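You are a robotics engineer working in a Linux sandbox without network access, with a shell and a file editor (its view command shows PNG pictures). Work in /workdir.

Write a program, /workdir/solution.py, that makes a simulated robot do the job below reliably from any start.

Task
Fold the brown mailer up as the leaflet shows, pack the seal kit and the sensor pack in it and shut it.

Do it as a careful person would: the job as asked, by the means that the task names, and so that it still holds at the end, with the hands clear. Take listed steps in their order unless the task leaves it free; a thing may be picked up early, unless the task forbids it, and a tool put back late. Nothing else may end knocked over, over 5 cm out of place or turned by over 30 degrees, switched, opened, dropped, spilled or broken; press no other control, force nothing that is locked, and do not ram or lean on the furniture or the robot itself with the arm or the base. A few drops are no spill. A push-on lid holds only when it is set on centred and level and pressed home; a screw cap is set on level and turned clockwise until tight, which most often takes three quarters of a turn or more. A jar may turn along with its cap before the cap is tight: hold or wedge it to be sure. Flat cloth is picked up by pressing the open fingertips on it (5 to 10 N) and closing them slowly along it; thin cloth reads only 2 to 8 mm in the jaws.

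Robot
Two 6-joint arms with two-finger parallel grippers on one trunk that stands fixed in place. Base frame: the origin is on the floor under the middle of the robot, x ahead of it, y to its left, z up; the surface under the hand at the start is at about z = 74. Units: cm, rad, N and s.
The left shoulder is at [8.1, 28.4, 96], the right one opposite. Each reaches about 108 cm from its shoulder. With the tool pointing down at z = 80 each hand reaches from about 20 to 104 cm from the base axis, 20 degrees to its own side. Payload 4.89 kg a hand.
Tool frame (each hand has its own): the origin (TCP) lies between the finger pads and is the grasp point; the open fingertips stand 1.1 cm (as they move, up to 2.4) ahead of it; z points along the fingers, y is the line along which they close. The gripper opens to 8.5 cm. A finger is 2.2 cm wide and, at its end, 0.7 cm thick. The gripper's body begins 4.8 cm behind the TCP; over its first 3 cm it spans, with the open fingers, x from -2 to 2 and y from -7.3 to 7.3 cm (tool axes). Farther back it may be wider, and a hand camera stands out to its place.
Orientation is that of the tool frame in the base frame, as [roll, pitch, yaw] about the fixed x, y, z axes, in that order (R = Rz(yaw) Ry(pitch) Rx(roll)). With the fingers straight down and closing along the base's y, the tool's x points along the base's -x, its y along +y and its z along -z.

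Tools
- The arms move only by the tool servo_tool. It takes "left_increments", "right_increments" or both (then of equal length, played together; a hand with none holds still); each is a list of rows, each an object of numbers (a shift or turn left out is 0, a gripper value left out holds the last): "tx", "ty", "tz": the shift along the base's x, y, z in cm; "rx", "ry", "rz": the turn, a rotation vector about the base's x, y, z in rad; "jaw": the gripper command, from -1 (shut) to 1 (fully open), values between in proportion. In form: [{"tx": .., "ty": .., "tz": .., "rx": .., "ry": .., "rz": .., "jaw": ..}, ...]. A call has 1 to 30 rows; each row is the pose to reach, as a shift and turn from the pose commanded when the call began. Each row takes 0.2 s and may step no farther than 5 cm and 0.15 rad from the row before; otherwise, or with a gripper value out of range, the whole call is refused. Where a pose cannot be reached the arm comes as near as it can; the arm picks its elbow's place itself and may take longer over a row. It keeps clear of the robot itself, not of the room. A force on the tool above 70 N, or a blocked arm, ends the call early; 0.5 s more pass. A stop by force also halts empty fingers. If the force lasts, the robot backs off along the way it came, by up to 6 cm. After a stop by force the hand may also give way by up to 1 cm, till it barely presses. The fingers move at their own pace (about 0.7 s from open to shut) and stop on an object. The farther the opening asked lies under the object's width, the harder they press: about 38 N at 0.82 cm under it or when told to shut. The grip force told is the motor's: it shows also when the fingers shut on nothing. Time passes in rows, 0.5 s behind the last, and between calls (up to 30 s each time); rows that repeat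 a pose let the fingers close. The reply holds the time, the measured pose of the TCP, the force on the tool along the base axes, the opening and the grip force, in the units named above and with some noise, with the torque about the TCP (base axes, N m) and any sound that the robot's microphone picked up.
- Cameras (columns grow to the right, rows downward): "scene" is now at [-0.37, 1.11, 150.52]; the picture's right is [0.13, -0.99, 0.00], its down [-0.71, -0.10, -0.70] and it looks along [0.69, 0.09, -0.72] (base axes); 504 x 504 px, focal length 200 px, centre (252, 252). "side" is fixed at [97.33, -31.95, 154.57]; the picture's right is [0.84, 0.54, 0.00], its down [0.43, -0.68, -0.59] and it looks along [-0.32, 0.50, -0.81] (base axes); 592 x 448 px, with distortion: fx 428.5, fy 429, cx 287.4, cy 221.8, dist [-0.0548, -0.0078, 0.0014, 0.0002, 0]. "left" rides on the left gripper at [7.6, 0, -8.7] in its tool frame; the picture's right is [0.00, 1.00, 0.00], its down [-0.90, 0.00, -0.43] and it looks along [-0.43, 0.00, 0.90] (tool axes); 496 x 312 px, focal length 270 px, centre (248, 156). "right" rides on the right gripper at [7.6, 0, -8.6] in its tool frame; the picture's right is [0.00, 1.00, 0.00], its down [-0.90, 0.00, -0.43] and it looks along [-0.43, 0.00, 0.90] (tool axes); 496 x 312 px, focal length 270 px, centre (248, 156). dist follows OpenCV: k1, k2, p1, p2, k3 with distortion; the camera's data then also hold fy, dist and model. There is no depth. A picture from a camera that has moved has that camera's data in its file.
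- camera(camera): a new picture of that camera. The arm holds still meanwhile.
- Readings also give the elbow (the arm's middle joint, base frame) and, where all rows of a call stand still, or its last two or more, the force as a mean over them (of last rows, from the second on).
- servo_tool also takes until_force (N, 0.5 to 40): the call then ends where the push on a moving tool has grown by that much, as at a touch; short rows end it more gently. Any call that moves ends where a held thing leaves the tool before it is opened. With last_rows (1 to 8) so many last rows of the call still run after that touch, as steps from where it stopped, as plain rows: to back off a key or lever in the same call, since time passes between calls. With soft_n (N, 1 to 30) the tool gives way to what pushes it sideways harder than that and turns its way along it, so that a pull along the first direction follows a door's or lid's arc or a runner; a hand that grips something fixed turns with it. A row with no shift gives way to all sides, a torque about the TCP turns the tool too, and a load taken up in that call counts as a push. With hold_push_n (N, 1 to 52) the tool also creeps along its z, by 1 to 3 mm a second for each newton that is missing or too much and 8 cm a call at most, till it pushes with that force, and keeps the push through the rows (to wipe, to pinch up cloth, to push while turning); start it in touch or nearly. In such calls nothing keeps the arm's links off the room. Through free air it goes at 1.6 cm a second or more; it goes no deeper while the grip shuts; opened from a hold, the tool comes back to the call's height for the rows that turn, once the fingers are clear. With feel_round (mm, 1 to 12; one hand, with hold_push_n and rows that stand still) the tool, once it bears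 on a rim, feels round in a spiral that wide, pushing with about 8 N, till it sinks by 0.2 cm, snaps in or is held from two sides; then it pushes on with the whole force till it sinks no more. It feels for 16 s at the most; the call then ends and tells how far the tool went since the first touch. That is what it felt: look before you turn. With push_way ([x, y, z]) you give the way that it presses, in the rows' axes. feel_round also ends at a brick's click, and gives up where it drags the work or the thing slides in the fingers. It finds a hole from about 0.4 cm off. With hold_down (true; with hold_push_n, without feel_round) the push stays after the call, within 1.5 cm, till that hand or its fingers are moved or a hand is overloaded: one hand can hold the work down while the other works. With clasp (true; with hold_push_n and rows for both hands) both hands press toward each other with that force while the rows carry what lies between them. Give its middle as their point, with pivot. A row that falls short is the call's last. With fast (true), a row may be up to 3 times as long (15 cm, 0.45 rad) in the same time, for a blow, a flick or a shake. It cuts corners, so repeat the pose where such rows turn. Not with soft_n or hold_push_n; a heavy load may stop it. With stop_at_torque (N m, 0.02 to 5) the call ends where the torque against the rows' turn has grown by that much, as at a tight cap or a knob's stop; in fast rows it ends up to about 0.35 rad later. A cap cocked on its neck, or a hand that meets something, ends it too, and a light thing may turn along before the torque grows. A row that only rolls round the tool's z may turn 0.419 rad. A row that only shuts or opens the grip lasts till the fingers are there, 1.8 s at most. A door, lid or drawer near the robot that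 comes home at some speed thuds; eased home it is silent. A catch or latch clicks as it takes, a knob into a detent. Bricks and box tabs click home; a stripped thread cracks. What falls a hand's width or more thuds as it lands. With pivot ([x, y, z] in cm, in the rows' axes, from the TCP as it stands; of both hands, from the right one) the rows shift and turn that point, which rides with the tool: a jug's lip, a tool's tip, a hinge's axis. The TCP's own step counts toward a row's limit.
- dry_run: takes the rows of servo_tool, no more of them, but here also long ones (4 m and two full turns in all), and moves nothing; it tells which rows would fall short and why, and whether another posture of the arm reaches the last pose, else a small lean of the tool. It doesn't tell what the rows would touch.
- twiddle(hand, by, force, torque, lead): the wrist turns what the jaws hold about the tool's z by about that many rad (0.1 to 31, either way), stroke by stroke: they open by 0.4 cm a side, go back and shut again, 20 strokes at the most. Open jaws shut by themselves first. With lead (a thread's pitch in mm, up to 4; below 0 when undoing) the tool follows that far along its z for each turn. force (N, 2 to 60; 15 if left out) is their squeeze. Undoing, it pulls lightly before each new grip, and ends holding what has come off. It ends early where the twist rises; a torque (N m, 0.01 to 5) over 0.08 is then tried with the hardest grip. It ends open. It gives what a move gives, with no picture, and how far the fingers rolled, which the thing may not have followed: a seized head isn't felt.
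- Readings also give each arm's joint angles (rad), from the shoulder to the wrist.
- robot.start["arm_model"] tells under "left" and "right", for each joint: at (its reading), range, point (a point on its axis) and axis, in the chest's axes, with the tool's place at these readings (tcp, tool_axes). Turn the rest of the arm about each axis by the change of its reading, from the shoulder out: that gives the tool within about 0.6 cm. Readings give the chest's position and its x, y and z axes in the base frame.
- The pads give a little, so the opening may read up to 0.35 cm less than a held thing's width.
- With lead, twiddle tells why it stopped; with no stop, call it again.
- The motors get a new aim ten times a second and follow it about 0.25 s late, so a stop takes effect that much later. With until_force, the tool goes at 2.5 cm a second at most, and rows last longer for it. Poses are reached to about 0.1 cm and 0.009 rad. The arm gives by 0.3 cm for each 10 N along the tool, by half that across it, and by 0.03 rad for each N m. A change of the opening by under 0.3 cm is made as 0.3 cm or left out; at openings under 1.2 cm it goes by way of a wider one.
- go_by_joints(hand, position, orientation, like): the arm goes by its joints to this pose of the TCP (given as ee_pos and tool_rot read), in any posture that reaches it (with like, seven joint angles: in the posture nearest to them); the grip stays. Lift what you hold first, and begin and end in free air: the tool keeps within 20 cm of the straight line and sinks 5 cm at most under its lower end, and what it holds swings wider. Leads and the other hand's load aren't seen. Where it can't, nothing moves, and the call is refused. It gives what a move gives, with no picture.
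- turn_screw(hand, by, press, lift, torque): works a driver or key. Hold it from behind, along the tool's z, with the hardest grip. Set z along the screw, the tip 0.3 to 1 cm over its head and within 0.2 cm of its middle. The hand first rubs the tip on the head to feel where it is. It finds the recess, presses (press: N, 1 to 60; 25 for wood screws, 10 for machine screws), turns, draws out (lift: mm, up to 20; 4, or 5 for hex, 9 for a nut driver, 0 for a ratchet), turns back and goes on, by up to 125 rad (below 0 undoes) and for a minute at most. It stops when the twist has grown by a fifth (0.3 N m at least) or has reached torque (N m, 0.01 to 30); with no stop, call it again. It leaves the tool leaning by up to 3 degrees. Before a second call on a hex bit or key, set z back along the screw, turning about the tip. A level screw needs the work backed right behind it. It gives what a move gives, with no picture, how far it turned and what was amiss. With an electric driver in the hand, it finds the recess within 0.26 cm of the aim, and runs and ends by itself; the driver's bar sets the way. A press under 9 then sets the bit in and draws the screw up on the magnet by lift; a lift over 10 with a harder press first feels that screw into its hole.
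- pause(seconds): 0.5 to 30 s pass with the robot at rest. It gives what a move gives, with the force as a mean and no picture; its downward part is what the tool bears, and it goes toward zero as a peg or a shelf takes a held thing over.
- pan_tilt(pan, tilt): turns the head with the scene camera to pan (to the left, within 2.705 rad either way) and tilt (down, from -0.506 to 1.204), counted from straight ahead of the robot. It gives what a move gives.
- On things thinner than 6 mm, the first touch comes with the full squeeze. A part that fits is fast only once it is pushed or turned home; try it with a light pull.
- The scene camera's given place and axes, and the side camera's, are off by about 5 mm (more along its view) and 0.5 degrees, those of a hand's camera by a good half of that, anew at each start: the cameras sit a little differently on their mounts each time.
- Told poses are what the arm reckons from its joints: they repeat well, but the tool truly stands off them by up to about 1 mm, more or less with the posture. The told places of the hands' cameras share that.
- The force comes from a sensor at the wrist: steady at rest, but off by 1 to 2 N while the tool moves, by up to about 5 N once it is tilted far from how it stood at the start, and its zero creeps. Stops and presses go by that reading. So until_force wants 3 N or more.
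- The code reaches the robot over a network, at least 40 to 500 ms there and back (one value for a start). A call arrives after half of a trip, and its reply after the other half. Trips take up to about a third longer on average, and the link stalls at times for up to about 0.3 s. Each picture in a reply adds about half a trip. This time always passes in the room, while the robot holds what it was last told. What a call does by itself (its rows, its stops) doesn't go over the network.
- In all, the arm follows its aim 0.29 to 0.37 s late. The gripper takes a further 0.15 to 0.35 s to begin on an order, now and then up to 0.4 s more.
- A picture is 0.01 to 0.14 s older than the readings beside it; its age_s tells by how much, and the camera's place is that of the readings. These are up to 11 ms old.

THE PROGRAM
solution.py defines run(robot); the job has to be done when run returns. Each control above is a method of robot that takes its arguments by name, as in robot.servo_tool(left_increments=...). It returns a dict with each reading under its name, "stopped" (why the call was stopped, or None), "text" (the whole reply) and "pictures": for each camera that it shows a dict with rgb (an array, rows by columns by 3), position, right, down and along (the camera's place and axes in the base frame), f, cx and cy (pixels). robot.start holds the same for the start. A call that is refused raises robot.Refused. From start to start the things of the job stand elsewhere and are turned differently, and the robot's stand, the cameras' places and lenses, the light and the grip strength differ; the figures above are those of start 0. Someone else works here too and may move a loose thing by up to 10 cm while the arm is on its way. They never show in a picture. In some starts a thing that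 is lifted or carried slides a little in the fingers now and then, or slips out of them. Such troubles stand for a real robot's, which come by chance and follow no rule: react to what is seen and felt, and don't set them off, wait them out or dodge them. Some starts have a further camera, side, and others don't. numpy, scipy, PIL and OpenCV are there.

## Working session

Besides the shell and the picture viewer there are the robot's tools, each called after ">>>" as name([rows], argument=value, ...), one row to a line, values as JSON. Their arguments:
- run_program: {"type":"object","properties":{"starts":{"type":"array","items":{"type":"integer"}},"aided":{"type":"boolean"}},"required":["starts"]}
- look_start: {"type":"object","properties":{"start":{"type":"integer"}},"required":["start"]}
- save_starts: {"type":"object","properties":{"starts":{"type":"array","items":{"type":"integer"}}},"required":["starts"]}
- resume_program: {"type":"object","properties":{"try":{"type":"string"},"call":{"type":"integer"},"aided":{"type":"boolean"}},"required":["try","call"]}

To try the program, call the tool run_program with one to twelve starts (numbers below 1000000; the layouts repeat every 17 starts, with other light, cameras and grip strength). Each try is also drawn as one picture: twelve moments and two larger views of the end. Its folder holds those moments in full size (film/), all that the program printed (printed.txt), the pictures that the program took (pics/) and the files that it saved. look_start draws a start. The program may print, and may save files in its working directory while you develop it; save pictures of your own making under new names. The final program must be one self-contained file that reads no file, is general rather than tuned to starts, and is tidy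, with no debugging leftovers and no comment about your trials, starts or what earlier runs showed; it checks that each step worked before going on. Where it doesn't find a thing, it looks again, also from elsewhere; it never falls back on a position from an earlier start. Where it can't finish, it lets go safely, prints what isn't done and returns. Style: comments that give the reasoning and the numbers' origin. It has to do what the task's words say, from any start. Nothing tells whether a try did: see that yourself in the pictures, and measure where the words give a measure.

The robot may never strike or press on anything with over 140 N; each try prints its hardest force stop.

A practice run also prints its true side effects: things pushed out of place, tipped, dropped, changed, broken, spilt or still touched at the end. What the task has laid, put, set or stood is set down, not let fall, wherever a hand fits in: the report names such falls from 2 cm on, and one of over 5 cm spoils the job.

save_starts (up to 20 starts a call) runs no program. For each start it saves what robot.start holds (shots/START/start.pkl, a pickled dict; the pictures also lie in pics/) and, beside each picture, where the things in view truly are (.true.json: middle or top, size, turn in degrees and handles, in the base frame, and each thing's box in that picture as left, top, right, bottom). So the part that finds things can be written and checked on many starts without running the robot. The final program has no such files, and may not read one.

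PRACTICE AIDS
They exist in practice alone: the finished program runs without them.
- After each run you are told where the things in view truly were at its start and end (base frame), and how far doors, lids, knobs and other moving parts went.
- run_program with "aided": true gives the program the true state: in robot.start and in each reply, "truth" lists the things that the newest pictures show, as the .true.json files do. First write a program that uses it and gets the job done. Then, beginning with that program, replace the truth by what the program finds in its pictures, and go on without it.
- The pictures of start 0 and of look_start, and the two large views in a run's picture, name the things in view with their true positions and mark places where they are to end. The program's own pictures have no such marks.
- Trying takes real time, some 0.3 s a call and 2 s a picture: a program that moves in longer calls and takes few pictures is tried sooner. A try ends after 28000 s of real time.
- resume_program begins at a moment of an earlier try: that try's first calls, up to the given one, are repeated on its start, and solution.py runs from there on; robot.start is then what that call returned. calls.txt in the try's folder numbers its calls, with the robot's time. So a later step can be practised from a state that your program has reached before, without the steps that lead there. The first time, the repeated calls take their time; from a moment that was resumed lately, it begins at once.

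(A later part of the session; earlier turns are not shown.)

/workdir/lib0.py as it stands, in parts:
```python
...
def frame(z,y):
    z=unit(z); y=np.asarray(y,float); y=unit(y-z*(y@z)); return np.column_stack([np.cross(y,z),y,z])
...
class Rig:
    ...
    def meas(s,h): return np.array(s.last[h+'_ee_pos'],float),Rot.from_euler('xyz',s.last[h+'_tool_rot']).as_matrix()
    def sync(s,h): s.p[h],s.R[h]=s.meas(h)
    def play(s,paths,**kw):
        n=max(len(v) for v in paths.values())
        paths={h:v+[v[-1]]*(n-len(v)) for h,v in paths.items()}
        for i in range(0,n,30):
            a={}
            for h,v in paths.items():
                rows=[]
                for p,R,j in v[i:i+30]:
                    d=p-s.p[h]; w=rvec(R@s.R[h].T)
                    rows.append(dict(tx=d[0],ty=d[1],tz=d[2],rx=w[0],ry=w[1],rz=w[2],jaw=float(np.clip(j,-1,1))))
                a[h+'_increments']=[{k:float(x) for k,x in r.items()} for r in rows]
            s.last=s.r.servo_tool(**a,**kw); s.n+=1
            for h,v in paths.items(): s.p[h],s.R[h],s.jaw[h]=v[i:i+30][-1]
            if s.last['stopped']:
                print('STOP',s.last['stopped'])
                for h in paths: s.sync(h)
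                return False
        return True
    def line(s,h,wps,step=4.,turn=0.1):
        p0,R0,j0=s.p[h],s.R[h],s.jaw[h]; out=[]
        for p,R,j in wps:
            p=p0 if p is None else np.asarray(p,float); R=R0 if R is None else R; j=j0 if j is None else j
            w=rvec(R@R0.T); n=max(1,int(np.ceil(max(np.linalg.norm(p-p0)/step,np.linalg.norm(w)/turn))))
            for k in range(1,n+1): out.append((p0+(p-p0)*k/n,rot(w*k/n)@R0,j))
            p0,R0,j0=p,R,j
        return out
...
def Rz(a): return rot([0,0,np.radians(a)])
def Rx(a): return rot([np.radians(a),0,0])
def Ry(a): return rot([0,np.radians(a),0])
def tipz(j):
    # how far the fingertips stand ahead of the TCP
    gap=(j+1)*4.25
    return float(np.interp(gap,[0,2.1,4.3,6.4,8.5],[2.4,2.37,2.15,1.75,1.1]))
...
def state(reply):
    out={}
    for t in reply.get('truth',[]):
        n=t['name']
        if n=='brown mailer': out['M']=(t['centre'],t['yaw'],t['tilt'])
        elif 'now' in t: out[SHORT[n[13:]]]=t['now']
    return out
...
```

View /workdir/runs/004_start3/film.png

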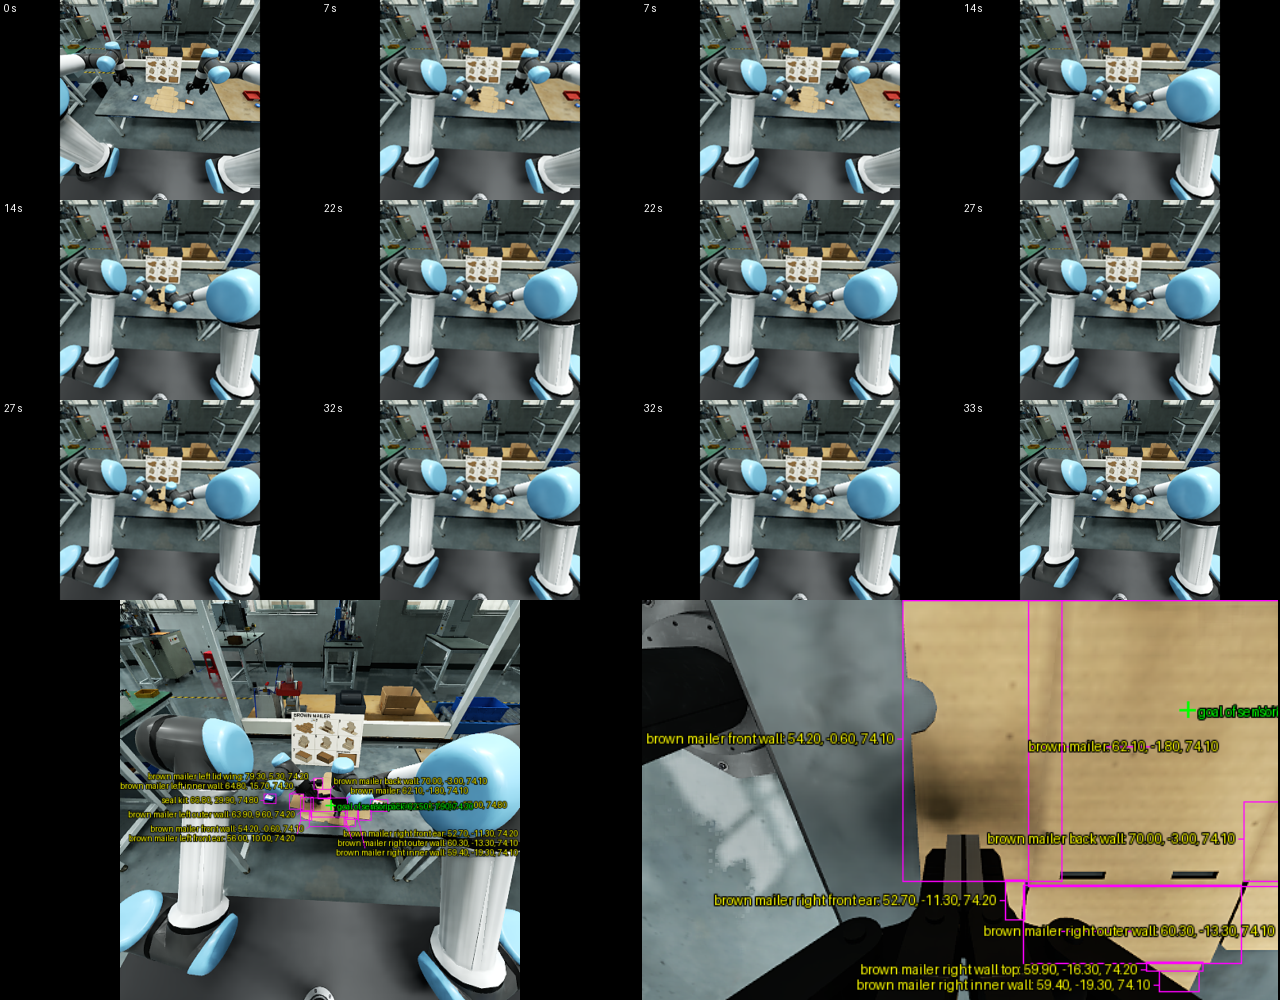

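```bash
cd /workdir; cat >> lib0.py <<'EOF'
np.set_printoptions(suppress=True,linewidth=200)
class Box(Rig):
    """poses in the mailer's frame; a pose is that of a point of the fingertip (off: in tool x,y)"""
    def setframe(s,reply=None):
        c,yaw,_=state(reply or s.last)['M']; s.M=Rz(yaw); s.O=np.array([c[0],c[1],74.])
    def pose(s,p,R,j=-1,off=(0,0)): return (s.O+s.M@(np.array(p,float)-R@[off[0],off[1],tipz(j)]),s.M@R,j)
    def tip(s,h,off=(0,0)):
        p,R=s.meas(h); return (p+R@[off[0],off[1],tipz(s.last[h+'_finger_gap']/4.25-1)]-s.O)@s.M
    def F(s,h): return np.array(s.last[h+'_contact_force'])@s.M
    def log(s,t,hands=('left','right'),off=(0,0)):
        l=s.last; st=state(l); m=st.get('M')
        ms='' if m is None else f"M{((np.array(m[0])-s.O)@s.M).round(1)} {m[1]:.0f} t{m[2]}"
        o=['F','B','Lid','T','lG','rG','lfe','lbe','lO','lW','lI','rfe','rbe','rO','rW','rI']
        snd=[x for x in l.get('text','').split('\n') if 'sound' in x or 'click' in x or 'heard' in x]
        print(s.n,t,*[f"{h[0]}{s.tip(h,off).round(2)} F{s.F(h).round(1)}" for h in hands],ms,' '.join(f'{k}{st[k]:.0f}' for k in o if k in st and abs(st[k])>=0.5),'?'+','.join(k for k in o if k not in st),*snd)
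    def via(s,h,*poses,step=4.,turn=0.12,**kw): return s.play({h:s.line(h,poses,step,turn)},**kw)
    def still(s,h,n=3,j=None,**kw): return s.play({h:[(s.p[h],s.R[h],s.jaw[h] if j is None else j)]*n},**kw)
    def hold(s,h,p,R,f=20,j=-1,off=(0,0)):
        p=np.array(p,float)
        s.via(h,s.pose(p+[0,0,9],R,j,off),s.pose(p+[0,0,1.5],R,j,off))
        s.via(h,s.pose(p-[0,0,.5],R,j,off),step=0.2,until_force=5)
        s.still(h,4,hold_push_n=f,push_way=[0,0,-1],hold_down=True)
EOF
sed -i "s/print('STOP',s.last\['stopped'\])/if 'as much as was asked' not in s.last['stopped']: print('STOP',s.last['stopped'])/" lib0.py
cat lib0.py > solution.py; cat >> solution.py <<'EOF'
def run(robot):
    g=Box(robot); g.setframe()
    g.hold('left',[-5,0,0.3],Ry(-35)@frame([0,0,-1],[0,-1,0])); g.log('hold')
    D=frame([0,0,-1],[0,1,0]); h='right'
    tests=[('pad vertical',D,-0.2,(0,-1.7),0),('pad tilt12',Rx(12)@D,-0.2,(0,-1.7),0.7*np.sin(np.radians(12))),('outer',D,-1,(0,0.65),0),('outer tilt -15',Rx(-15)@D,-1,(0,0.65),0),('side',frame([0,0,-1],[1,0,0]),-1,(1.1,0),0)]
    for name,R,j,off,z0 in tests:
        if name=='pad vertical': R=Rx(4)@D; z0=0.05;j=0.6;off=(0,-3.4)
        if name=='side': R=Rz(-90)@D; off=(-1.1,0); print(R)
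        P=lambda y,z: g.pose([6,y,z+z0],R,j,off)
        g.via(h,P(-11.5,3),P(-11.5,0.6)); g.still(h)
        g.via(h,P(-11.5,-0.6),step=0.1,until_force=3); z=g.tip(h,off)[2]-z0; g.log(name+' touch',[h],off)
        for y in (-10.9,-10.7,-10.55,-10.4):
            g.via(h,P(y,z+0.03),step=0.1); g.log('  y',[h],off)
        for dz in (0.4,1.0):
            g.via(h,P(-10.4+dz*dz/11,z+dz),step=0.1); g.log('  z',[h],off)
        g.via(h,P(-11.5,3)); g.log('off',[h],off)
EOF
```

```text
(no output)
```

>>> run_program(starts=[3], aided=true)

```text
start 3: the program ran to its end; ended at 104 s after 53 calls; force stops 0; side effects: spares box is still touched; picture: runs/005_start3/film.png
truly, at the start (base frame, cm): brown mailer middle [62.1, -1.8, 74.1], turned -99.0 degrees; seal kit middle [66.8, 29.9, 74.8], turned -10.0 degrees; brown mailer inside top [62.5, -1.9, 74.3], turned -99.0 degrees; sensor pack middle [63.5, -27.0, 74.8], turned -110.0 degrees; brown mailer right inner wall middle [59.4, -19.3, 74.1], turned to 0.0 degrees (shut 90.0, open 0.0); brown mailer right wall top middle [59.9, -16.3, 74.1], turned to 0.0 degrees (shut 90.0, open 0.0); brown mailer right front ear middle [52.7, -11.3, 74.1], turned to -0.0 degrees (shut 90.0, open 0.0); brown mailer right outer wall middle [60.3, -13.3, 74.1], turned to -0.0 degrees (shut 90.0, open 0.0); brown mailer left inner wall middle [64.8, 15.7, 74.1], turned to 0.0 degrees (shut 90.0, open 0.0); brown mailer left wall top middle [64.3, 12.7, 74.1], turned to 0.0 degrees (shut 90.0, open 0.0); brown mailer right back ear middle [68.2, -13.7, 74.1], turned to 0.0 degrees (shut 90.0, open 0.0); brown mailer left front ear middle [56.0, 10.0, 74.1], turned to -0.0 degrees (shut 90.0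, open 0.0); brown mailer left outer wall middle [63.8, 9.7, 74.1], turned to -0.0 degrees (shut 90.0, open 0.0); brown mailer front wall middle [54.2, -0.6, 74.1], turned to 0.0 degrees (shut 90.0, open 0.0); brown mailer right lid wing middle [76.4, -13.8, 74.1], turned to 0.0 degrees (shut 90.0, open 0.0); brown mailer left back ear middle [71.5, 7.6, 74.1], turned to 0.0 degrees (shut 90.0, open 0.0)
truly, at the end (base frame, cm): brown mailer middle [62.3, -1.8, 74.1], turned -98.0 degrees; seal kit middle [66.8, 29.9, 74.8], turned -10.0 degrees; brown mailer inside top [62.7, -1.9, 74.3], turned -98.0 degrees; sensor pack middle [63.7, -27.1, 74.8], turned -113.0 degrees; brown mailer left outer wall middle [63.9, 9.7, 74.2], turned to 0.0 degrees (shut 90.0, open 0.0); brown mailer left wall top middle [64.3, 12.7, 74.2], turned to -0.0 degrees (shut 90.0, open 0.0); brown mailer left front ear middle [56.0, 9.9, 74.2], turned to 0.0 degrees (shut 90.0, open 0.0); brown mailer left back ear middle [71.6, 7.8, 74.2], turned to 0.0 degrees (shut 90.0, open 0.0); brown mailer right front ear middle [53.1, -11.4, 74.2], turned to 0.0 degrees (shut 90.0, open 0.0); brown mailer front wall middle [54.4, -0.7, 74.2], turned to 0.6 degrees (shut 90.0, open 0.0); brown mailer back wall middle [70.3, -2.9, 74.1], turned to 0.0 degrees (shut 90.0, open 0.0); brown mailer left inner wall middle [64.8, 15.7, 74.2], turned to -0.0 degrees (shut 90.0, open 0.0); brown mailer right outer wall middle [60.7, -13.3, 74.2], turned to 0.0 degrees (shut 90.0, open 0.0); brown mailer right wall top middle [60.3, -16.4, 74.2], turned to -0.0 degrees (shut 90.0, open 0.0); brown mailer left lid wing middle [79.4, 5.6, 74.2], turned to 0.0 degrees (shut 90.0, open 0.0); brown mailer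 lid middle [78.0, -4.0, 74.1], turned to -0.0 degrees (shut 90.0, open 0.0)
truly, parts that move: brown mailer right inner wall turns from 90 (shut) to 0 (open) degrees: 0 at the start, 0 to 0 on the way, 0 at the end; brown mailer right wall top turns from 90 (shut) to 0 (open) degrees: 0 at the start, 0 to 0 on the way, -0 at the end; brown mailer right front ear turns from 90 (shut) to 0 (open) degrees: -0 at the start, -0 to -0 on the way, 0 at the end; brown mailer right outer wall turns from 90 (shut) to 0 (open) degrees: -0 at the start, -0 to -0 on the way, 0 at the end; brown mailer left inner wall turns from 90 (shut) to 0 (open) degrees: 0 at the start, 0 to 0 on the way, -0 at the end; brown mailer left wall top turns from 90 (shut) to 0 (open) degrees: 0 at the start, 0 to 0 on the way, -0 at the end; brown mailer right back ear turns from 90 (shut) to 0 (open) degrees: 0 at the start, 0 to 0 on the way, 0 at the end; brown mailer left front ear turns from 90 (shut) to 0 (open) degrees: -0 at the start, -0 to -0 on the way, 0 at the end
4 -10.36   0.53] F[-0.2 -1.1 -0.1] M[-0.   0.1  0.1] -99 t0  ?Lid,T,rG,rbe
22   z r[  5.98 -10.26   1.16] F[ 0.1 -0.8  0.2] M[-0.   0.1  0.1] -99 t0  ?Lid,T,rG,rbe
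23 off r[  6.02 -11.46   3.13] F[-0.5 -0.5 -0.6] M[-0.   0.1  0.1] -99 t0  ?Lid,T,rG,rbe
26 outer touch r[  6.02 -11.45  -0.01] F[-0.1 -0.5  0.1] M[-0.   0.1  0.1] -99 t0  ?Lid,T,rG,rbe
27   y r[  5.99 -10.92   0.02] F[-0.9 -1.7  0.6] M[-0.   0.1  0.1] -99 t0  ?Lid,T,rG,rbe
28   y r[  5.92 -10.71  -0.04] F[-0.6 -1.3 -0.3] M[-0.   0.1  0.1] -99 t0  ?Lid,T,rG,rbe
29   y r[  5.98 -10.6    0.02] F[ 0.2 -2.7 -1.2] M[-0.   0.1  0.1] -99 t0  ?Lid,T,rG,rbe
30   y r[  5.96 -10.56   0.03] F[ 1.6 -5.8 -0.7] M[-0.   0.1  0.1] -99 t0  ?Lid,T,rG,rbe
31   z r[  5.98 -10.51   0.29] F[ 0.5 -4.  -1.7] M[-0.   0.1  0.1] -99 t0 F3 ?Lid,T,rG,rbe
32   z r[  5.91 -10.29   0.95] F[-0.4 -0.9 -0.5] M[-0.   0.1  0.1] -99 t0 F1 ?Lid,T,rG,rbe
33 off r[  5.97 -11.46   2.94] F[ 0.1 -0.9 -0.1] M[-0.   0.1  0.1] -99 t0 F1 ?T,rG,rbe,rI
36 outer tilt -15 touch r[  5.96 -11.54  -0.09] F[-0.2 -1.1  0.1] M[-0.   0.1  0.1] -99 t0 F1 ?Lid,T,rG,rbe
37   y r[  5.99 -10.82  -0.05] F[-0.4 -1.3 -0.4] M[-0.   0.1  0.1] -99 t0 F1 ?Lid,T,rG,rbe
38   y r[  5.94 -10.66  -0.12] F[-0.2 -1.4  0. ] M[-0.   0.1  0.1] -99 t0 F1 ?Lid,T,rG,rbe
39   y r[  5.97 -10.59  -0.09] F[-0.2 -3.5 -0.8] M[-0.   0.1  0.1] -98 t0  ?Lid,T,rG,rbe
40   y r[  5.98 -10.47  -0.05] F[-0.5 -4.7 -1. ] M[-0.   0.2  0.1] -98 t0 F0 ?Lid,T,rG,rbe
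41   z r[  6.01 -10.46   0.2 ] F[ 0.3 -4.  -2. ] M[-0.   0.2  0.1] -98 t0 F3 ?Lid,T,rG,rbe
42   z r[  5.95 -10.22   0.93] F[-0.4 -1.2 -0.6] M[-0.   0.2  0.1] -98 t0 F1 ?Lid,T,rG,rbe
43 off r[  6.01 -11.42   2.95] F[ 0.2 -1.7 -0.5] M[-0.   0.2  0.1] -98 t0 F1 ?T,rG,rbe,rI
[[-0.  1.  0.]
 [ 1.  0.  0.]
 [ 0.  0. -1.]]
46 side touch r[  6.56 -11.83   1.9 ] F[-0.5 -1.1  0. ] M[-0.   0.2  0.1] -98 t0 F1 ?Lid,T,rG,rbe
47   y r[  6.53 -11.25   4.46] F[-0.1 -1.4  0. ] M[-0.   0.2  0.1] -98 t0 F1 ?Lid,T,rG,rbe
48   y r[  6.59 -11.07   4.38] F[ 0.1 -1.3  0.1] M[-0.   0.2  0.1] -98 t0 F1 ?Lid,T,rG,rbe
49   y r[  6.58 -10.89   4.4 ] F[-0.2 -0.7  0. ] M[-0.   0.2  0.1] -98 t0 F1 ?Lid,T,rG,rbe
50   y r[  6.56 -10.83   4.44] F[-0.1 -0.7 -0.1] M[-0.   0.2  0.1] -98 t0 F1 ?Lid,T,rG,rbe
51   z r[  6.53 -10.75   4.76] F[ 0.3 -1.1 -0.2] M[-0.   0.2  0.1] -98 t0 F1 ?Lid,T,rG,rbe
52   z r[  6.62 -10.66   5.38] F[ 0.4 -0.8  0. ] M[-0.   0.2  0.1] -98 t0 F1 ?Lid,T,rG,rbe
53 off r[  6.59 -11.88   5.52] F[ 0.6 -0.9 -0.6] M[-0.   0.2  0.1] -98 t0 F1 ?T,rG,rbe,rI
```

```bash
cd /workdir; head -18 runs/005_start3/printed.txt | cut -c1-110
```

```text
3 hold l[-5.   -0.    0.86] F[ 0.5 -4.4 19.3] r[22.76 -7.6  25.42] F[ 0.3 -0.2  0.3] M[0.  0.  0.1] -99 t0  ?T
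6 pad vertical touch r[  6.04 -11.58   0.07] F[-0.3 -0.2  0.4] M[0.  0.  0.1] -99 t0  ?Lid,T,rG,rbe
7   y r[  5.97 -10.84   0.09] F[ 0.4 -1.   0.3] M[0.  0.  0.1] -99 t0  ?Lid,T,lG,rG
8   y r[  5.92 -10.64   0.16] F[ 0.5 -2.   0.1] M[0.  0.  0.1] -99 t0  ?Lid,T,lG,rG
9   y r[  5.94 -10.54   0.25] F[ 0.7 -3.   3.9] M[0.  0.  0.1] -99 t0  ?Lid,T,lG,rG
10   y r[  5.93 -10.47   0.31] F[ 0.6 -3.9  5. ] M[0.  0.  0.1] -99 t0  ?Lid,T,lG,rG
11   z r[  5.89 -10.32   0.46] F[ 0.2 -0.8 -0.5] M[0.  0.  0.1] -99 t0  ?Lid,T,lG,rG
12   z r[  5.97 -10.2    1.04] F[ 0.2 -0.6  0.1] M[0.  0.  0.1] -99 t0  ?Lid,T,lG,rG
13 off r[  5.98 -11.51   3.03] F[ 0.5 -0.4  0.2] M[0.  0.  0.1] -99 t0  ?Lid,T,rG,rbe
16 pad tilt12 touch r[  5.95 -11.49   0.2 ] F[-0.1 -0.6  0.6] M[0.  0.  0.1] -99 t0  ?Lid,T,rG,rbe
17   y r[  5.98 -10.86   0.25] F[ 0.3 -0.9 -0.2] M[0.  0.  0.1] -99 t0  ?Lid,T,rG,rbe
18   y r[  5.97 -10.64   0.18] F[ 0.2 -1.1  0.1] M[0.  0.  0.1] -99 t0  ?Lid,T,rG,rbe
19   y r[  6.01 -10.49   0.32] F[ 0.1 -1.9  2.8] M[-0.   0.1  0.1] -99 t0  ?Lid,T,rG,rbe
20   y r[  5.98 -10.45   0.36] F[ 1.7 -3.2  4.4] M[-0.   0.1  0.1] -99 t0  ?Lid,T,rG,rbe
21   z r[  5.94 -10.36   0.53] F[-0.2 -1.1 -0.1] M[-0.   0.1  0.1] -99 t0  ?Lid,T,rG,rbe
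22   z r[  5.98 -10.26   1.16] F[ 0.1 -0.8  0.2] M[-0.   0.1  0.1] -99 t0  ?Lid,T,rG,rbe
23 off r[  6.02 -11.46   3.13] F[-0.5 -0.5 -0.6] M[-0.   0.1  0.1] -99 t0  ?Lid,T,rG,rbe
26 outer touch r[  6.02 -11.45  -0.01] F[-0.1 -0.5  0.1] M[-0.   0.1  0.1] -99 t0  ?Lid,T,rG,rbe
```

```bash
cd /workdir; cat lib0.py > solution.py; cat >> solution.py <<'EOF'
def run(robot):
    g=Box(robot); g.setframe()
    g.hold('left',[1,4,0.3],Rx(-25)@Ry(-25)@frame([0,0,-1],[0,-1,0]),35); g.log('hold')
    D=frame([0,0,-1],[0,1,0]); h='right'; off=(0,0.65)
    R=Ry(20)@Rx(0)@D; off=(1.1,0.65) if (R@[1,0,0])[2]<0 else (-1.1,0.65)
    R=D; off=(0,0.65)
    P=lambda y,z,R=R: g.pose([4,y,z],R,-1,off)
    g.via(h,P(-11.5,5),P(-11.5,0.6)); g.still(h)
    g.via(h,P(-11.5,-0.6),step=0.1,until_force=3); z=g.tip(h,off)[2]; g.log('touch',[h],off)
    g.via(h,P(-11.5,z),P(-10.0,z),step=0.1,until_force=4); g.log('edge',[h],off)
    W=list(g.M@[0,1,0])
    g.still(h,4,hold_push_n=10,push_way=W); g.log('push',[h],off); g.sync(h)
    for k in range(6):
        p=g.p[h]
        g.play({h:[(p+[0,0,0.06*i],g.R[h],-1) for i in range(1,9)]},hold_push_n=10,push_way=W); g.sync(h); g.log('lift',[h],off)
    for a in (45,60,90):
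        r=4.2; 
        g.via(h,P(-5.25-r*np.cos(np.radians(a)),0.15+r*np.sin(np.radians(a))),step=0.3); g.log(f'to {a}',[h],off)
        y,z=g.tip(h,off)[1:]
        g.via(h,P(-12,z),step=0.5); g.log('release',[h],off)
        g.still(h,10); g.log('wait',[h],off)
        g.via(h,P(-12,1.0),step=0.5)
        g.via(h,P(-10.3,1.0),step=0.3);g.log('under',[h],off)
EOF
```

```text
(no output)
```

>>> run_program(starts=[3], aided=true)

```text
start 3: the program ran to its end; ended at 81 s after 29 calls; force stops 0; side effects: spares box is still touched; picture: runs/006_start3/film.png
truly, at the start (base frame, cm): brown mailer middle [62.1, -1.8, 74.1], turned -99.0 degrees; seal kit middle [66.8, 29.9, 74.8], turned -10.0 degrees; brown mailer inside top [62.5, -1.9, 74.3], turned -99.0 degrees; sensor pack middle [63.5, -27.0, 74.8], turned -110.0 degrees; brown mailer right inner wall middle [59.4, -19.3, 74.1], turned to 0.0 degrees (shut 90.0, open 0.0); brown mailer right wall top middle [59.9, -16.3, 74.1], turned to 0.0 degrees (shut 90.0, open 0.0); brown mailer right front ear middle [52.7, -11.3, 74.1], turned to -0.0 degrees (shut 90.0, open 0.0); brown mailer right outer wall middle [60.3, -13.3, 74.1], turned to -0.0 degrees (shut 90.0, open 0.0); brown mailer left inner wall middle [64.8, 15.7, 74.1], turned to 0.0 degrees (shut 90.0, open 0.0); brown mailer left wall top middle [64.3, 12.7, 74.1], turned to 0.0 degrees (shut 90.0, open 0.0); brown mailer right back ear middle [68.2, -13.7, 74.1], turned to 0.0 degrees (shut 90.0, open 0.0); brown mailer left front ear middle [56.0, 10.0, 74.1], turned to -0.0 degrees (shut 90.0, open 0.0); brown mailer left outer wall middle [63.8, 9.7, 74.1], turned to -0.0 degrees (shut 90.0, open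 0.0); brown mailer front wall middle [54.2, -0.6, 74.1], turned to 0.0 degrees (shut 90.0, open 0.0); brown mailer right lid wing middle [76.4, -13.8, 74.1], turned to 0.0 degrees (shut 90.0, open 0.0); brown mailer left back ear middle [71.5, 7.6, 74.1], turned to 0.0 degrees (shut 90.0, open 0.0)
truly, at the end (base frame, cm): brown mailer middle [62.3, -1.9, 74.1], turned -99.0 degrees; seal kit middle [66.8, 29.9, 74.8], turned -10.0 degrees; brown mailer inside top [62.7, -1.9, 74.3], turned -99.0 degrees; sensor pack middle [63.6, -27.1, 74.8], turned -111.0 degrees; brown mailer back wall middle [70.3, -3.1, 74.2], turned to 0.1 degrees (shut 90.0, open 0.0); brown mailer front wall middle [54.5, -0.7, 74.2], turned to 0.3 degrees (shut 90.0, open 0.0); brown mailer right front ear middle [53.0, -11.3, 74.2], turned to 0.0 degrees (shut 90.0, open 0.0); brown mailer lid middle [78.0, -4.2, 74.2], turned to -0.0 degrees (shut 90.0, open 0.0); brown mailer right back ear middle [68.5, -13.7, 74.2], turned to 0.0 degrees (shut 90.0, open 0.0); brown mailer left back ear middle [71.7, 7.6, 74.2], turned to 0.0 degrees (shut 90.0, open 0.0); brown mailer right outer wall middle [60.6, -13.3, 74.2], turned to 0.0 degrees (shut 90.0, open 0.0); brown mailer left outer wall middle [64.1, 9.6, 74.2], turned to 0.1 degrees (shut 90.0, open 0.0); brown mailer right lid wing middle [76.6, -13.8, 74.2], turned to 0.0 degrees (shut 90.0, open 0.0); brown mailer left lid wing middle [79.5, 5.4, 74.2], turned to 0.0 degrees (shut 90.0, open 0.0); brown mailer left front ear middle [56.2, 10.0, 74.2], turned to 0.0 degrees (shut 90.0, open 0.0); brown mailer right wall top middle [60.1, -16.4, 74.2], turned to -0.0 degrees (shut 90.0, open 0.0)
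truly, parts that move: brown mailer right inner wall turns from 90 (shut) to 0 (open) degrees: 0 at the start, 0 to 0 on the way, 0 at the end; brown mailer right wall top turns from 90 (shut) to 0 (open) degrees: 0 at the start, 0 to 0 on the way, -0 at the end; brown mailer right front ear turns from 90 (shut) to 0 (open) degrees: -0 at the start, -0 to -0 on the way, 0 at the end; brown mailer right outer wall turns from 90 (shut) to 0 (open) degrees: -0 at the start, -0 to -0 on the way, 0 at the end; brown mailer left inner wall turns from 90 (shut) to 0 (open) degrees: 0 at the start, 0 to 0 on the way, 0 at the end; brown mailer left wall top turns from 90 (shut) to 0 (open) degrees: 0 at the start, 0 to 0 on the way, -0 at the end; brown mailer right back ear turns from 90 (shut) to 0 (open) degrees: 0 at the start, 0 to 0 on the way, 0 at the end; brown mailer left front ear turns from 90 (shut) to 0 (open) degrees: -0 at the start, -0 to -0 on the way, 0 at the end
3 hold l[1.03 4.01 0.72] F[-2.4 -7.2 32.6] r[22.76 -7.63 25.43] F[ 0.5 -0.  -0.6] M[0.  0.  0.1] -99 t0  ?T,lfe,lI,rI
6 touch r[  3.97 -11.44  -0.  ] F[ 0.1 -1.2  0.3] M[0.  0.  0.1] -99 t0  ?T,lW,lI,rI
7 edge r[  4.04 -10.64  -0.01] F[ 0.6 -2.8  1.5] M[0.  0.  0.1] -99 t0  ?T,lW,lI,rI
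8 push r[  4.07 -10.55  -0.03] F[ 2.8 -9.3  3. ] M[0.  0.  0.1] -99 t0  ?T,lW,lI,rI
9 lift r[  4.09 -10.45   0.34] F[ 1.7 -7.1 -1.7] M[-0.   0.1  0.1] -99 t0 F4 ?T,lW,lI,rI
10 lift r[  4.09 -10.37   0.73] F[ 2.2 -9.1 -1.9] M[-0.   0.1  0.2] -99 t0 F8 ?T,lW,lI,rI
11 lift r[  4.07 -10.26   1.22] F[ 2.3 -9.8 -2. ] M[-0.   0.2  0.2] -99 t0 F13 ?T,lW,lI,rI
12 lift r[ 4.03 -9.86  1.87] F[-0.7 -0.4 -0.7] M[-0.   0.2  0.1] -99 t0  ?T,lW,lI,rI
13 lift r[ 4.05 -7.8   2.39] F[ 0.2 -1.1  0.1] M[-0.   0.2  0.1] -99 t0  ?T,lW,lI,rI
14 lift r[ 3.99 -6.34  2.83] F[-0.3 -1.1 -0.1] M[-0.   0.2  0.1] -99 t0  ?T,lW,lI,rI
15 to 45 r[ 4.02 -8.22  3.11] F[ 0.6 -0.4  0. ] M[-0.   0.2  0.1] -99 t0  ?T,lfe,lI,rI
16 release r[  4.   -11.97   3.13] F[-0.  -0.6 -0.4] M[-0.   0.2  0.1] -99 t0  ?T,lfe,lI,rI
17 wait r[  3.99 -11.98   3.13] F[ 0.  -0.9 -0.6] M[-0.   0.2  0.1] -99 t0  ?T,lfe,lI,rI
19 under r[  4.02 -10.33   0.98] F[-0.1 -1.   0.2] M[-0.   0.2  0.1] -99 t0  ?T,lW,lI,rI
20 to 60 r[ 3.99 -7.37  3.79] F[ 0.2 -1.2  0.3] M[-0.   0.2  0.1] -99 t0  ?T,lfe,lI,rI
21 release r[  4.06 -11.95   3.8 ] F[ 0.  -0.8  0.3] M[-0.   0.2  0.1] -99 t0  ?T,lfe,lI,rI
22 wait r[  4.05 -11.95   3.8 ] F[-0.2 -0.6  0.7] M[-0.   0.2  0.1] -99 t0  ?T,lfe,lI,rI
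24 under r[  4.03 -10.25   1.03] F[ 0.6 -1.  -0.1] M[-0.   0.2  0.1] -99 t0  ?T,lW,lI,rI
25 to 90 r[ 4.   -5.24  4.39] F[-0.  -1.2  0. ] M[-0.   0.2  0.1] -99 t0  ?T,lfe,lI,rI
26 release r[  4.03 -12.     4.41] F[-0.4 -0.3  0.5] M[-0.   0.2  0.1] -99 t0  ?T,lfe,lI,rI
27 wait r[  4.03 -12.     4.42] F[-0.4 -0.7  0.2] M[-0.   0.2  0.1] -99 t0  ?T,lfe,lI,rI
29 under r[  4.02 -10.32   0.94] F[ 0.  -1.9  0.3] M[0.1 0.2 0.1] -99 t0  ?T,lW,lI,rI
```

```bash
cd /workdir; cat lib0.py > solution.py; cat >> solution.py <<'EOF'
def run(robot):
    g=Box(robot); g.setframe()
    g.hold('left',[1,4,0.3],Rx(-25)@Ry(-25)@frame([0,0,-1],[0,-1,0]),40); g.log('hold')
    D=frame([0,0,-1],[0,1,0]); h='right'
    W=list(g.M@[0,1,0])
    for name,R0,j,off in (('pad',Rx(3)@D,1,(0,-4.25)),('side',Rz(90)@D,-1,(-1.1,0)),('side',Rz(90)@D,-1,(1.1,0))):
        if name=='side' and (R0@[off[0],0,0])[1]<0: continue
        P=lambda y,z,a=0: g.pose([4,y,z],Rx(a)@R0,j,off)
        g.via(h,P(-11.5,8),P(-11.5,0.6)); g.still(h)
        g.via(h,P(-11.5,-0.6),step=0.1,until_force=3); z=g.tip(h,off)[2]; g.log(name+' touch',[h],off)
        g.via(h,P(-11.5,z-0.03),P(-10.0,z-0.03),step=0.1,until_force=4); g.log('edge',[h],off)
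        y0=g.tip(h,off)[1]+0.25
        g.via(h,P(y0,z),step=0.1); g.log('push',[h],off)
        for t,a in ((2,2),(5,8),(9,20),(14,35)):
            g.via(h,P(y0+5.45*(1-np.cos(np.radians(t))),z+5.45*np.sin(np.radians(t)),a),step=0.08,turn=0.05); g.log('lift',[h],off)
        g.via(h,P(y0+1,1.3,40),step=0.1,turn=0.05); g.log('in',[h],off)
        if state(g.last).get('F',0)>8:
            for a in (30,45,60,75,90):
                r=4.5; t=np.radians(a)
                g.via(h,P(-5.25-r*np.cos(t),0.15+r*np.sin(t),40),step=0.3); g.log(f'to {a}',[h],off)
                t=np.radians(12)
                g.via(h,*[P(-5.25-r*np.cos(t),0.15+r*np.sin(t),40) for t in np.radians(np.linspace(a,12,6))],step=0.3); g.log(f'back',[h],off)
            g.via(h,P(-13,1.3,40),step=0.5); g.log('off',[h],off)
            g.still(h,25); g.log('wait',[h],off)
            break
        g.via(h,P(-12,5))
EOF
```

```text
(no output)
```

>>> run_program(starts=[3], aided=true)

```text
start 3: the program ran to its end; ended at 66 s after 25 calls; force stops 0; side effects: spares box is still touched; picture: runs/007_start3/film.png
truly, at the start (base frame, cm): brown mailer middle [62.1, -1.8, 74.1], turned -99.0 degrees; seal kit middle [66.8, 29.9, 74.8], turned -10.0 degrees; brown mailer inside top [62.5, -1.9, 74.3], turned -99.0 degrees; sensor pack middle [63.5, -27.0, 74.8], turned -110.0 degrees; brown mailer right inner wall middle [59.4, -19.3, 74.1], turned to 0.0 degrees (shut 90.0, open 0.0); brown mailer right wall top middle [59.9, -16.3, 74.1], turned to 0.0 degrees (shut 90.0, open 0.0); brown mailer right front ear middle [52.7, -11.3, 74.1], turned to -0.0 degrees (shut 90.0, open 0.0); brown mailer right outer wall middle [60.3, -13.3, 74.1], turned to -0.0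 degrees (shut 90.0, open 0.0); brown mailer left inner wall middle [64.8, 15.7, 74.1], turned to 0.0 degrees (shut 90.0, open 0.0); brown mailer left wall top middle [64.3, 12.7, 74.1], turned to 0.0 degrees (shut 90.0, open 0.0); brown mailer right back ear middle [68.2, -13.7, 74.1], turned to 0.0 degrees (shut 90.0, open 0.0); brown mailer left front ear middle [56.0, 10.0, 74.1], turned to -0.0 degrees (shut 90.0, open 0.0); brown mailer left outer wall middle [63.8, 9.7, 74.1], turned to -0.0 degrees (shut 90.0, open 0.0); brown mailer front wall middle [54.2, -0.6, 74.1], turned to 0.0 degrees (shut 90.0, open 0.0); brown mailer right lid wing middle [76.4, -13.8, 74.1], turned to 0.0 degrees (shut 90.0, open 0.0); brown mailer left back ear middle [71.5, 7.6, 74.1], turned to 0.0 degrees (shut 90.0, open 0.0)
truly, at the end (base frame, cm): brown mailer middle [62.5, -1.9, 74.1], turned -97.0 degrees; seal kit middle [66.8, 29.9, 74.8], turned -10.0 degrees; brown mailer inside top [62.9, -1.9, 74.3], turned -97.0 degrees; sensor pack middle [63.8, -27.2, 74.8], turned -115.0 degrees; brown mailer back wall middle [70.5, -2.9, 74.2], turned to 0.0 degrees (shut 90.0, open 0.0); brown mailer front wall middle [54.6, -0.8, 74.2], turned to 0.1 degrees (shut 90.0, open 0.0); brown mailer lid middle [78.2, -3.9, 74.2], turned to -0.0 degrees (shut 90.0, open 0.0); brown mailer right back ear middle [68.9, -13.6, 74.2], turned to 0.0 degrees (shut 90.0, open 0.0); brown mailer left back ear middle [71.7, 7.8, 74.2], turned to 0.0 degrees (shut 90.0, open 0.0); brown mailer right front ear middle [53.3, -11.5, 74.2], turned to 0.0 degrees (shut 90.0, open 0.0); brown mailer right outer wall middle [61.0, -13.4, 74.2], turned to 0.1 degrees (shut 90.0, open 0.0); brown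 mailer left outer wall middle [64.0, 9.6, 74.2], turned to 0.1 degrees (shut 90.0, open 0.0); brown mailer right lid wing middle [77.1, -13.6, 74.2], turned to 0.0 degrees (shut 90.0, open 0.0); brown mailer left lid wing middle [79.6, 5.7, 74.2], turned to 0.0 degrees (shut 90.0, open 0.0); brown mailer right wall top middle [60.6, -16.4, 74.2], turned to 0.0 degrees (shut 90.0, open 0.0); brown mailer left wall top middle [64.4, 12.7, 74.2], turned to -0.0 degrees (shut 90.0, open 0.0)
truly, parts that move: brown mailer right inner wall turns from 90 (shut) to 0 (open) degrees: 0 at the start, 0 to 0 on the way, 0 at the end; brown mailer right wall top turns from 90 (shut) to 0 (open) degrees: 0 at the start, 0 to 0 on the way, 0 at the end; brown mailer right front ear turns from 90 (shut) to 0 (open) degrees: -0 at the start, -0 to -0 on the way, 0 at the end; brown mailer right outer wall turns from 90 (shut) to 0 (open) degrees: -0 at the start, -0 to 0.1 on the way, 0.1 at the end; brown mailer left inner wall turns from 90 (shut) to 0 (open) degrees: 0 at the start, 0 to 0 on the way, 0 at the end; brown mailer left wall top turns from 90 (shut) to 0 (open) degrees: 0 at the start, 0 to 0 on the way, -0 at the end; brown mailer right back ear turns from 90 (shut) to 0 (open) degrees: 0 at the start, 0 to 0 on the way, 0 at the end; brown mailer left front ear turns from 90 (shut) to 0 (open) degrees: -0 at the start, -0 to -0 on the way, 0 at the end
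3 hold l[1.   4.03 0.69] F[-2.8 -7.8 39.9] r[22.75 -7.63 25.44] F[ 0.3 -0.5  0.1] M[0.  0.  0.1] -99 t0  ?T,lfe,lI,rI
6 pad touch r[  4.01 -11.44  -0.01] F[ 1.  -1.2  2. ] M[0.  0.  0.1] -99 t0  ?T,lW,lI,rI
7 edge r[  4.01 -10.65  -0.04] F[ 0.2 -2.7  1.6] M[0.  0.  0.1] -99 t0  ?T,lW,lI,rI
8 push r[  4.01 -10.64  -0.02] F[ 0.8 -7.3  1.9] M[0.  0.  0.1] -99 t0  ?T,lW,lI,rI
9 lift r[  4.05 -10.6    0.16] F[ 2.2 -8.1 -0.7] M[-0.   0.1  0.1] -99 t0 F2 ?T,lW,lI,rI
10 lift r[  4.02 -10.56   0.35] F[ 1.1 -4.8 -1.2] M[-0.   0.1  0.1] -99 t0 F4 ?T,lW,lI,rI
11 lift r[  4.04 -10.46   0.73] F[ 0.4 -4.6 -1. ] M[-0.   0.1  0.2] -99 t0 F7 ?T,lW,lI,rI
12 lift r[  4.02 -10.24   1.27] F[ 0.7 -0.8  0.3] M[0.1 0.1 0.1] -99 t0  ?T,lW,lI,rI
13 in r[ 4.03 -9.4   1.32] F[ 0.6 -0.9  1.3] M[0.1 0.1 0.1] -99 t0  ?T,lW,lI,rI
17 side touch r[  3.94 -11.5   -0.01] F[ 0.2 -1.2  1.4] M[0.1 0.1 0.1] -99 t0  ?T,lW,lI,rI
18 edge r[  4.03 -10.61  -0.04] F[ 0.5 -2.7  2.1] M[0.1 0.1 0.1] -99 t0  ?T,lW,lI,rI
19 push r[  4.03 -10.6   -0.04] F[-1.1 -7.2  0.7] M[0.1 0.1 0.1] -99 t0  ?T,lW,lI,rI
20 lift r[  4.06 -10.56   0.04] F[ 1.2 -7.3 -0.8] M[0.1 0.1 0.1] -98 t0 F1 ?T,lW,lI,rI
21 lift r[  4.05 -10.53   0.36] F[-0.4 -5.2 -1.6] M[0.1 0.1 0.1] -98 t0 F4 ?T,lW,lI,rI
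22 lift r[  4.07 -10.5    0.77] F[ 0.  -6.6 -1.5] M[0.1 0.1 0.2] -98 t0 F8 ?T,lW,lI,rI
23 lift r[  4.04 -10.4    1.23] F[ 0.9 -6.8 -1.1] M[0.1 0.2 0.2] -98 t0 F11 ?T,lW,lI,rI
24 in r[ 4.06 -9.34  1.41] F[ 1.6 -3.5  5.7] M[0.  0.4 0.1] -97 t0  ?T,lW,lI,rI
```

```bash
cd /workdir; cat lib0.py > solution.py; cat >> solution.py <<'EOF'
def run(robot):
    g=Box(robot); g.setframe()
    D=frame([0,0,-1],[-1,0,0]); print(D)
    g.hold('left',[0,3.5,0.3],Rx(-25)@D,40,j=0.6); g.log('hold')
    h='right'; j=0
    A=(-1.1,-2.85); B=(-1.1,2.85)   # A at +X
    P=lambda off,x,y,z,a=0,yaw=0,roll=0: g.pose([x,y,z],Rz(yaw)@Rx(a)@Ry(-roll)@D,j,off)
    g.via(h,P(A,3,-11.5,8,0,4),P(A,3,-11.5,0.6,0,4)); g.still(h)
    g.via(h,P(A,3,-11.5,-0.6,0,4),step=0.1,until_force=3); z=g.tip(h,A)[2]; g.log('touch',[h],A)
    g.via(h,P(A,3,-11.5,z-0.03,0,4),P(A,3,-10,z-0.03,0,4),step=0.1,until_force=4); g.log('edge',[h],A)
    y0=g.tip(h,A)[1]+0.45
    g.via(h,P(A,3,y0,z,0,4),step=0.1); g.log('push',[h],A)
    g.via(h,P(A,3,y0+0.09,z+1.0,0,4,8),step=0.12); g.log('lift',[h],A)
    g.via(h,P(A,3,y0+0.09,z+1.0,0,0,8),turn=0.03); g.log('yaw0',[h],A)
    zb=z+1-5.7*np.sin(np.radians(8))
    g.via(h,P(B,3-5.65,y0+0.09,zb,0,-3,8),turn=0.03); g.log('yaw-',[h],B)
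    g.via(h,P(B,3-5.65,y0+0.09+0.6,zb+0.25,40,-3,0),turn=0.06); g.log('ramp',[h],B)
    g.via(h,P(B,3-5.65,y0+1.5,zb+0.25,45,0,0),step=0.2); g.log('in',[h],B)
    Q=lambda r,t:P(B,-2.85,-5.25-r*np.cos(np.radians(t)),0.0+r*np.sin(np.radians(t)),45)
    if state(g.last).get('F',0)>8:
        for a in (20,30,45,60,75,90,110):
            r=4.3
            g.via(h,*[Q(r,t) for t in np.linspace(8,a,6)],step=0.4); g.log(f'to {a}',[h],B)
            g.via(h,*[Q(r,t) for t in np.linspace(a,8,6)],step=0.4); g.log(f'back',[h],B)
        g.still(h,25); g.log('wait',[h],B)
        robot.pause(seconds=30);g.still(h,2); g.log('wait',[h],B)
EOF
```

```text
(no output)
```

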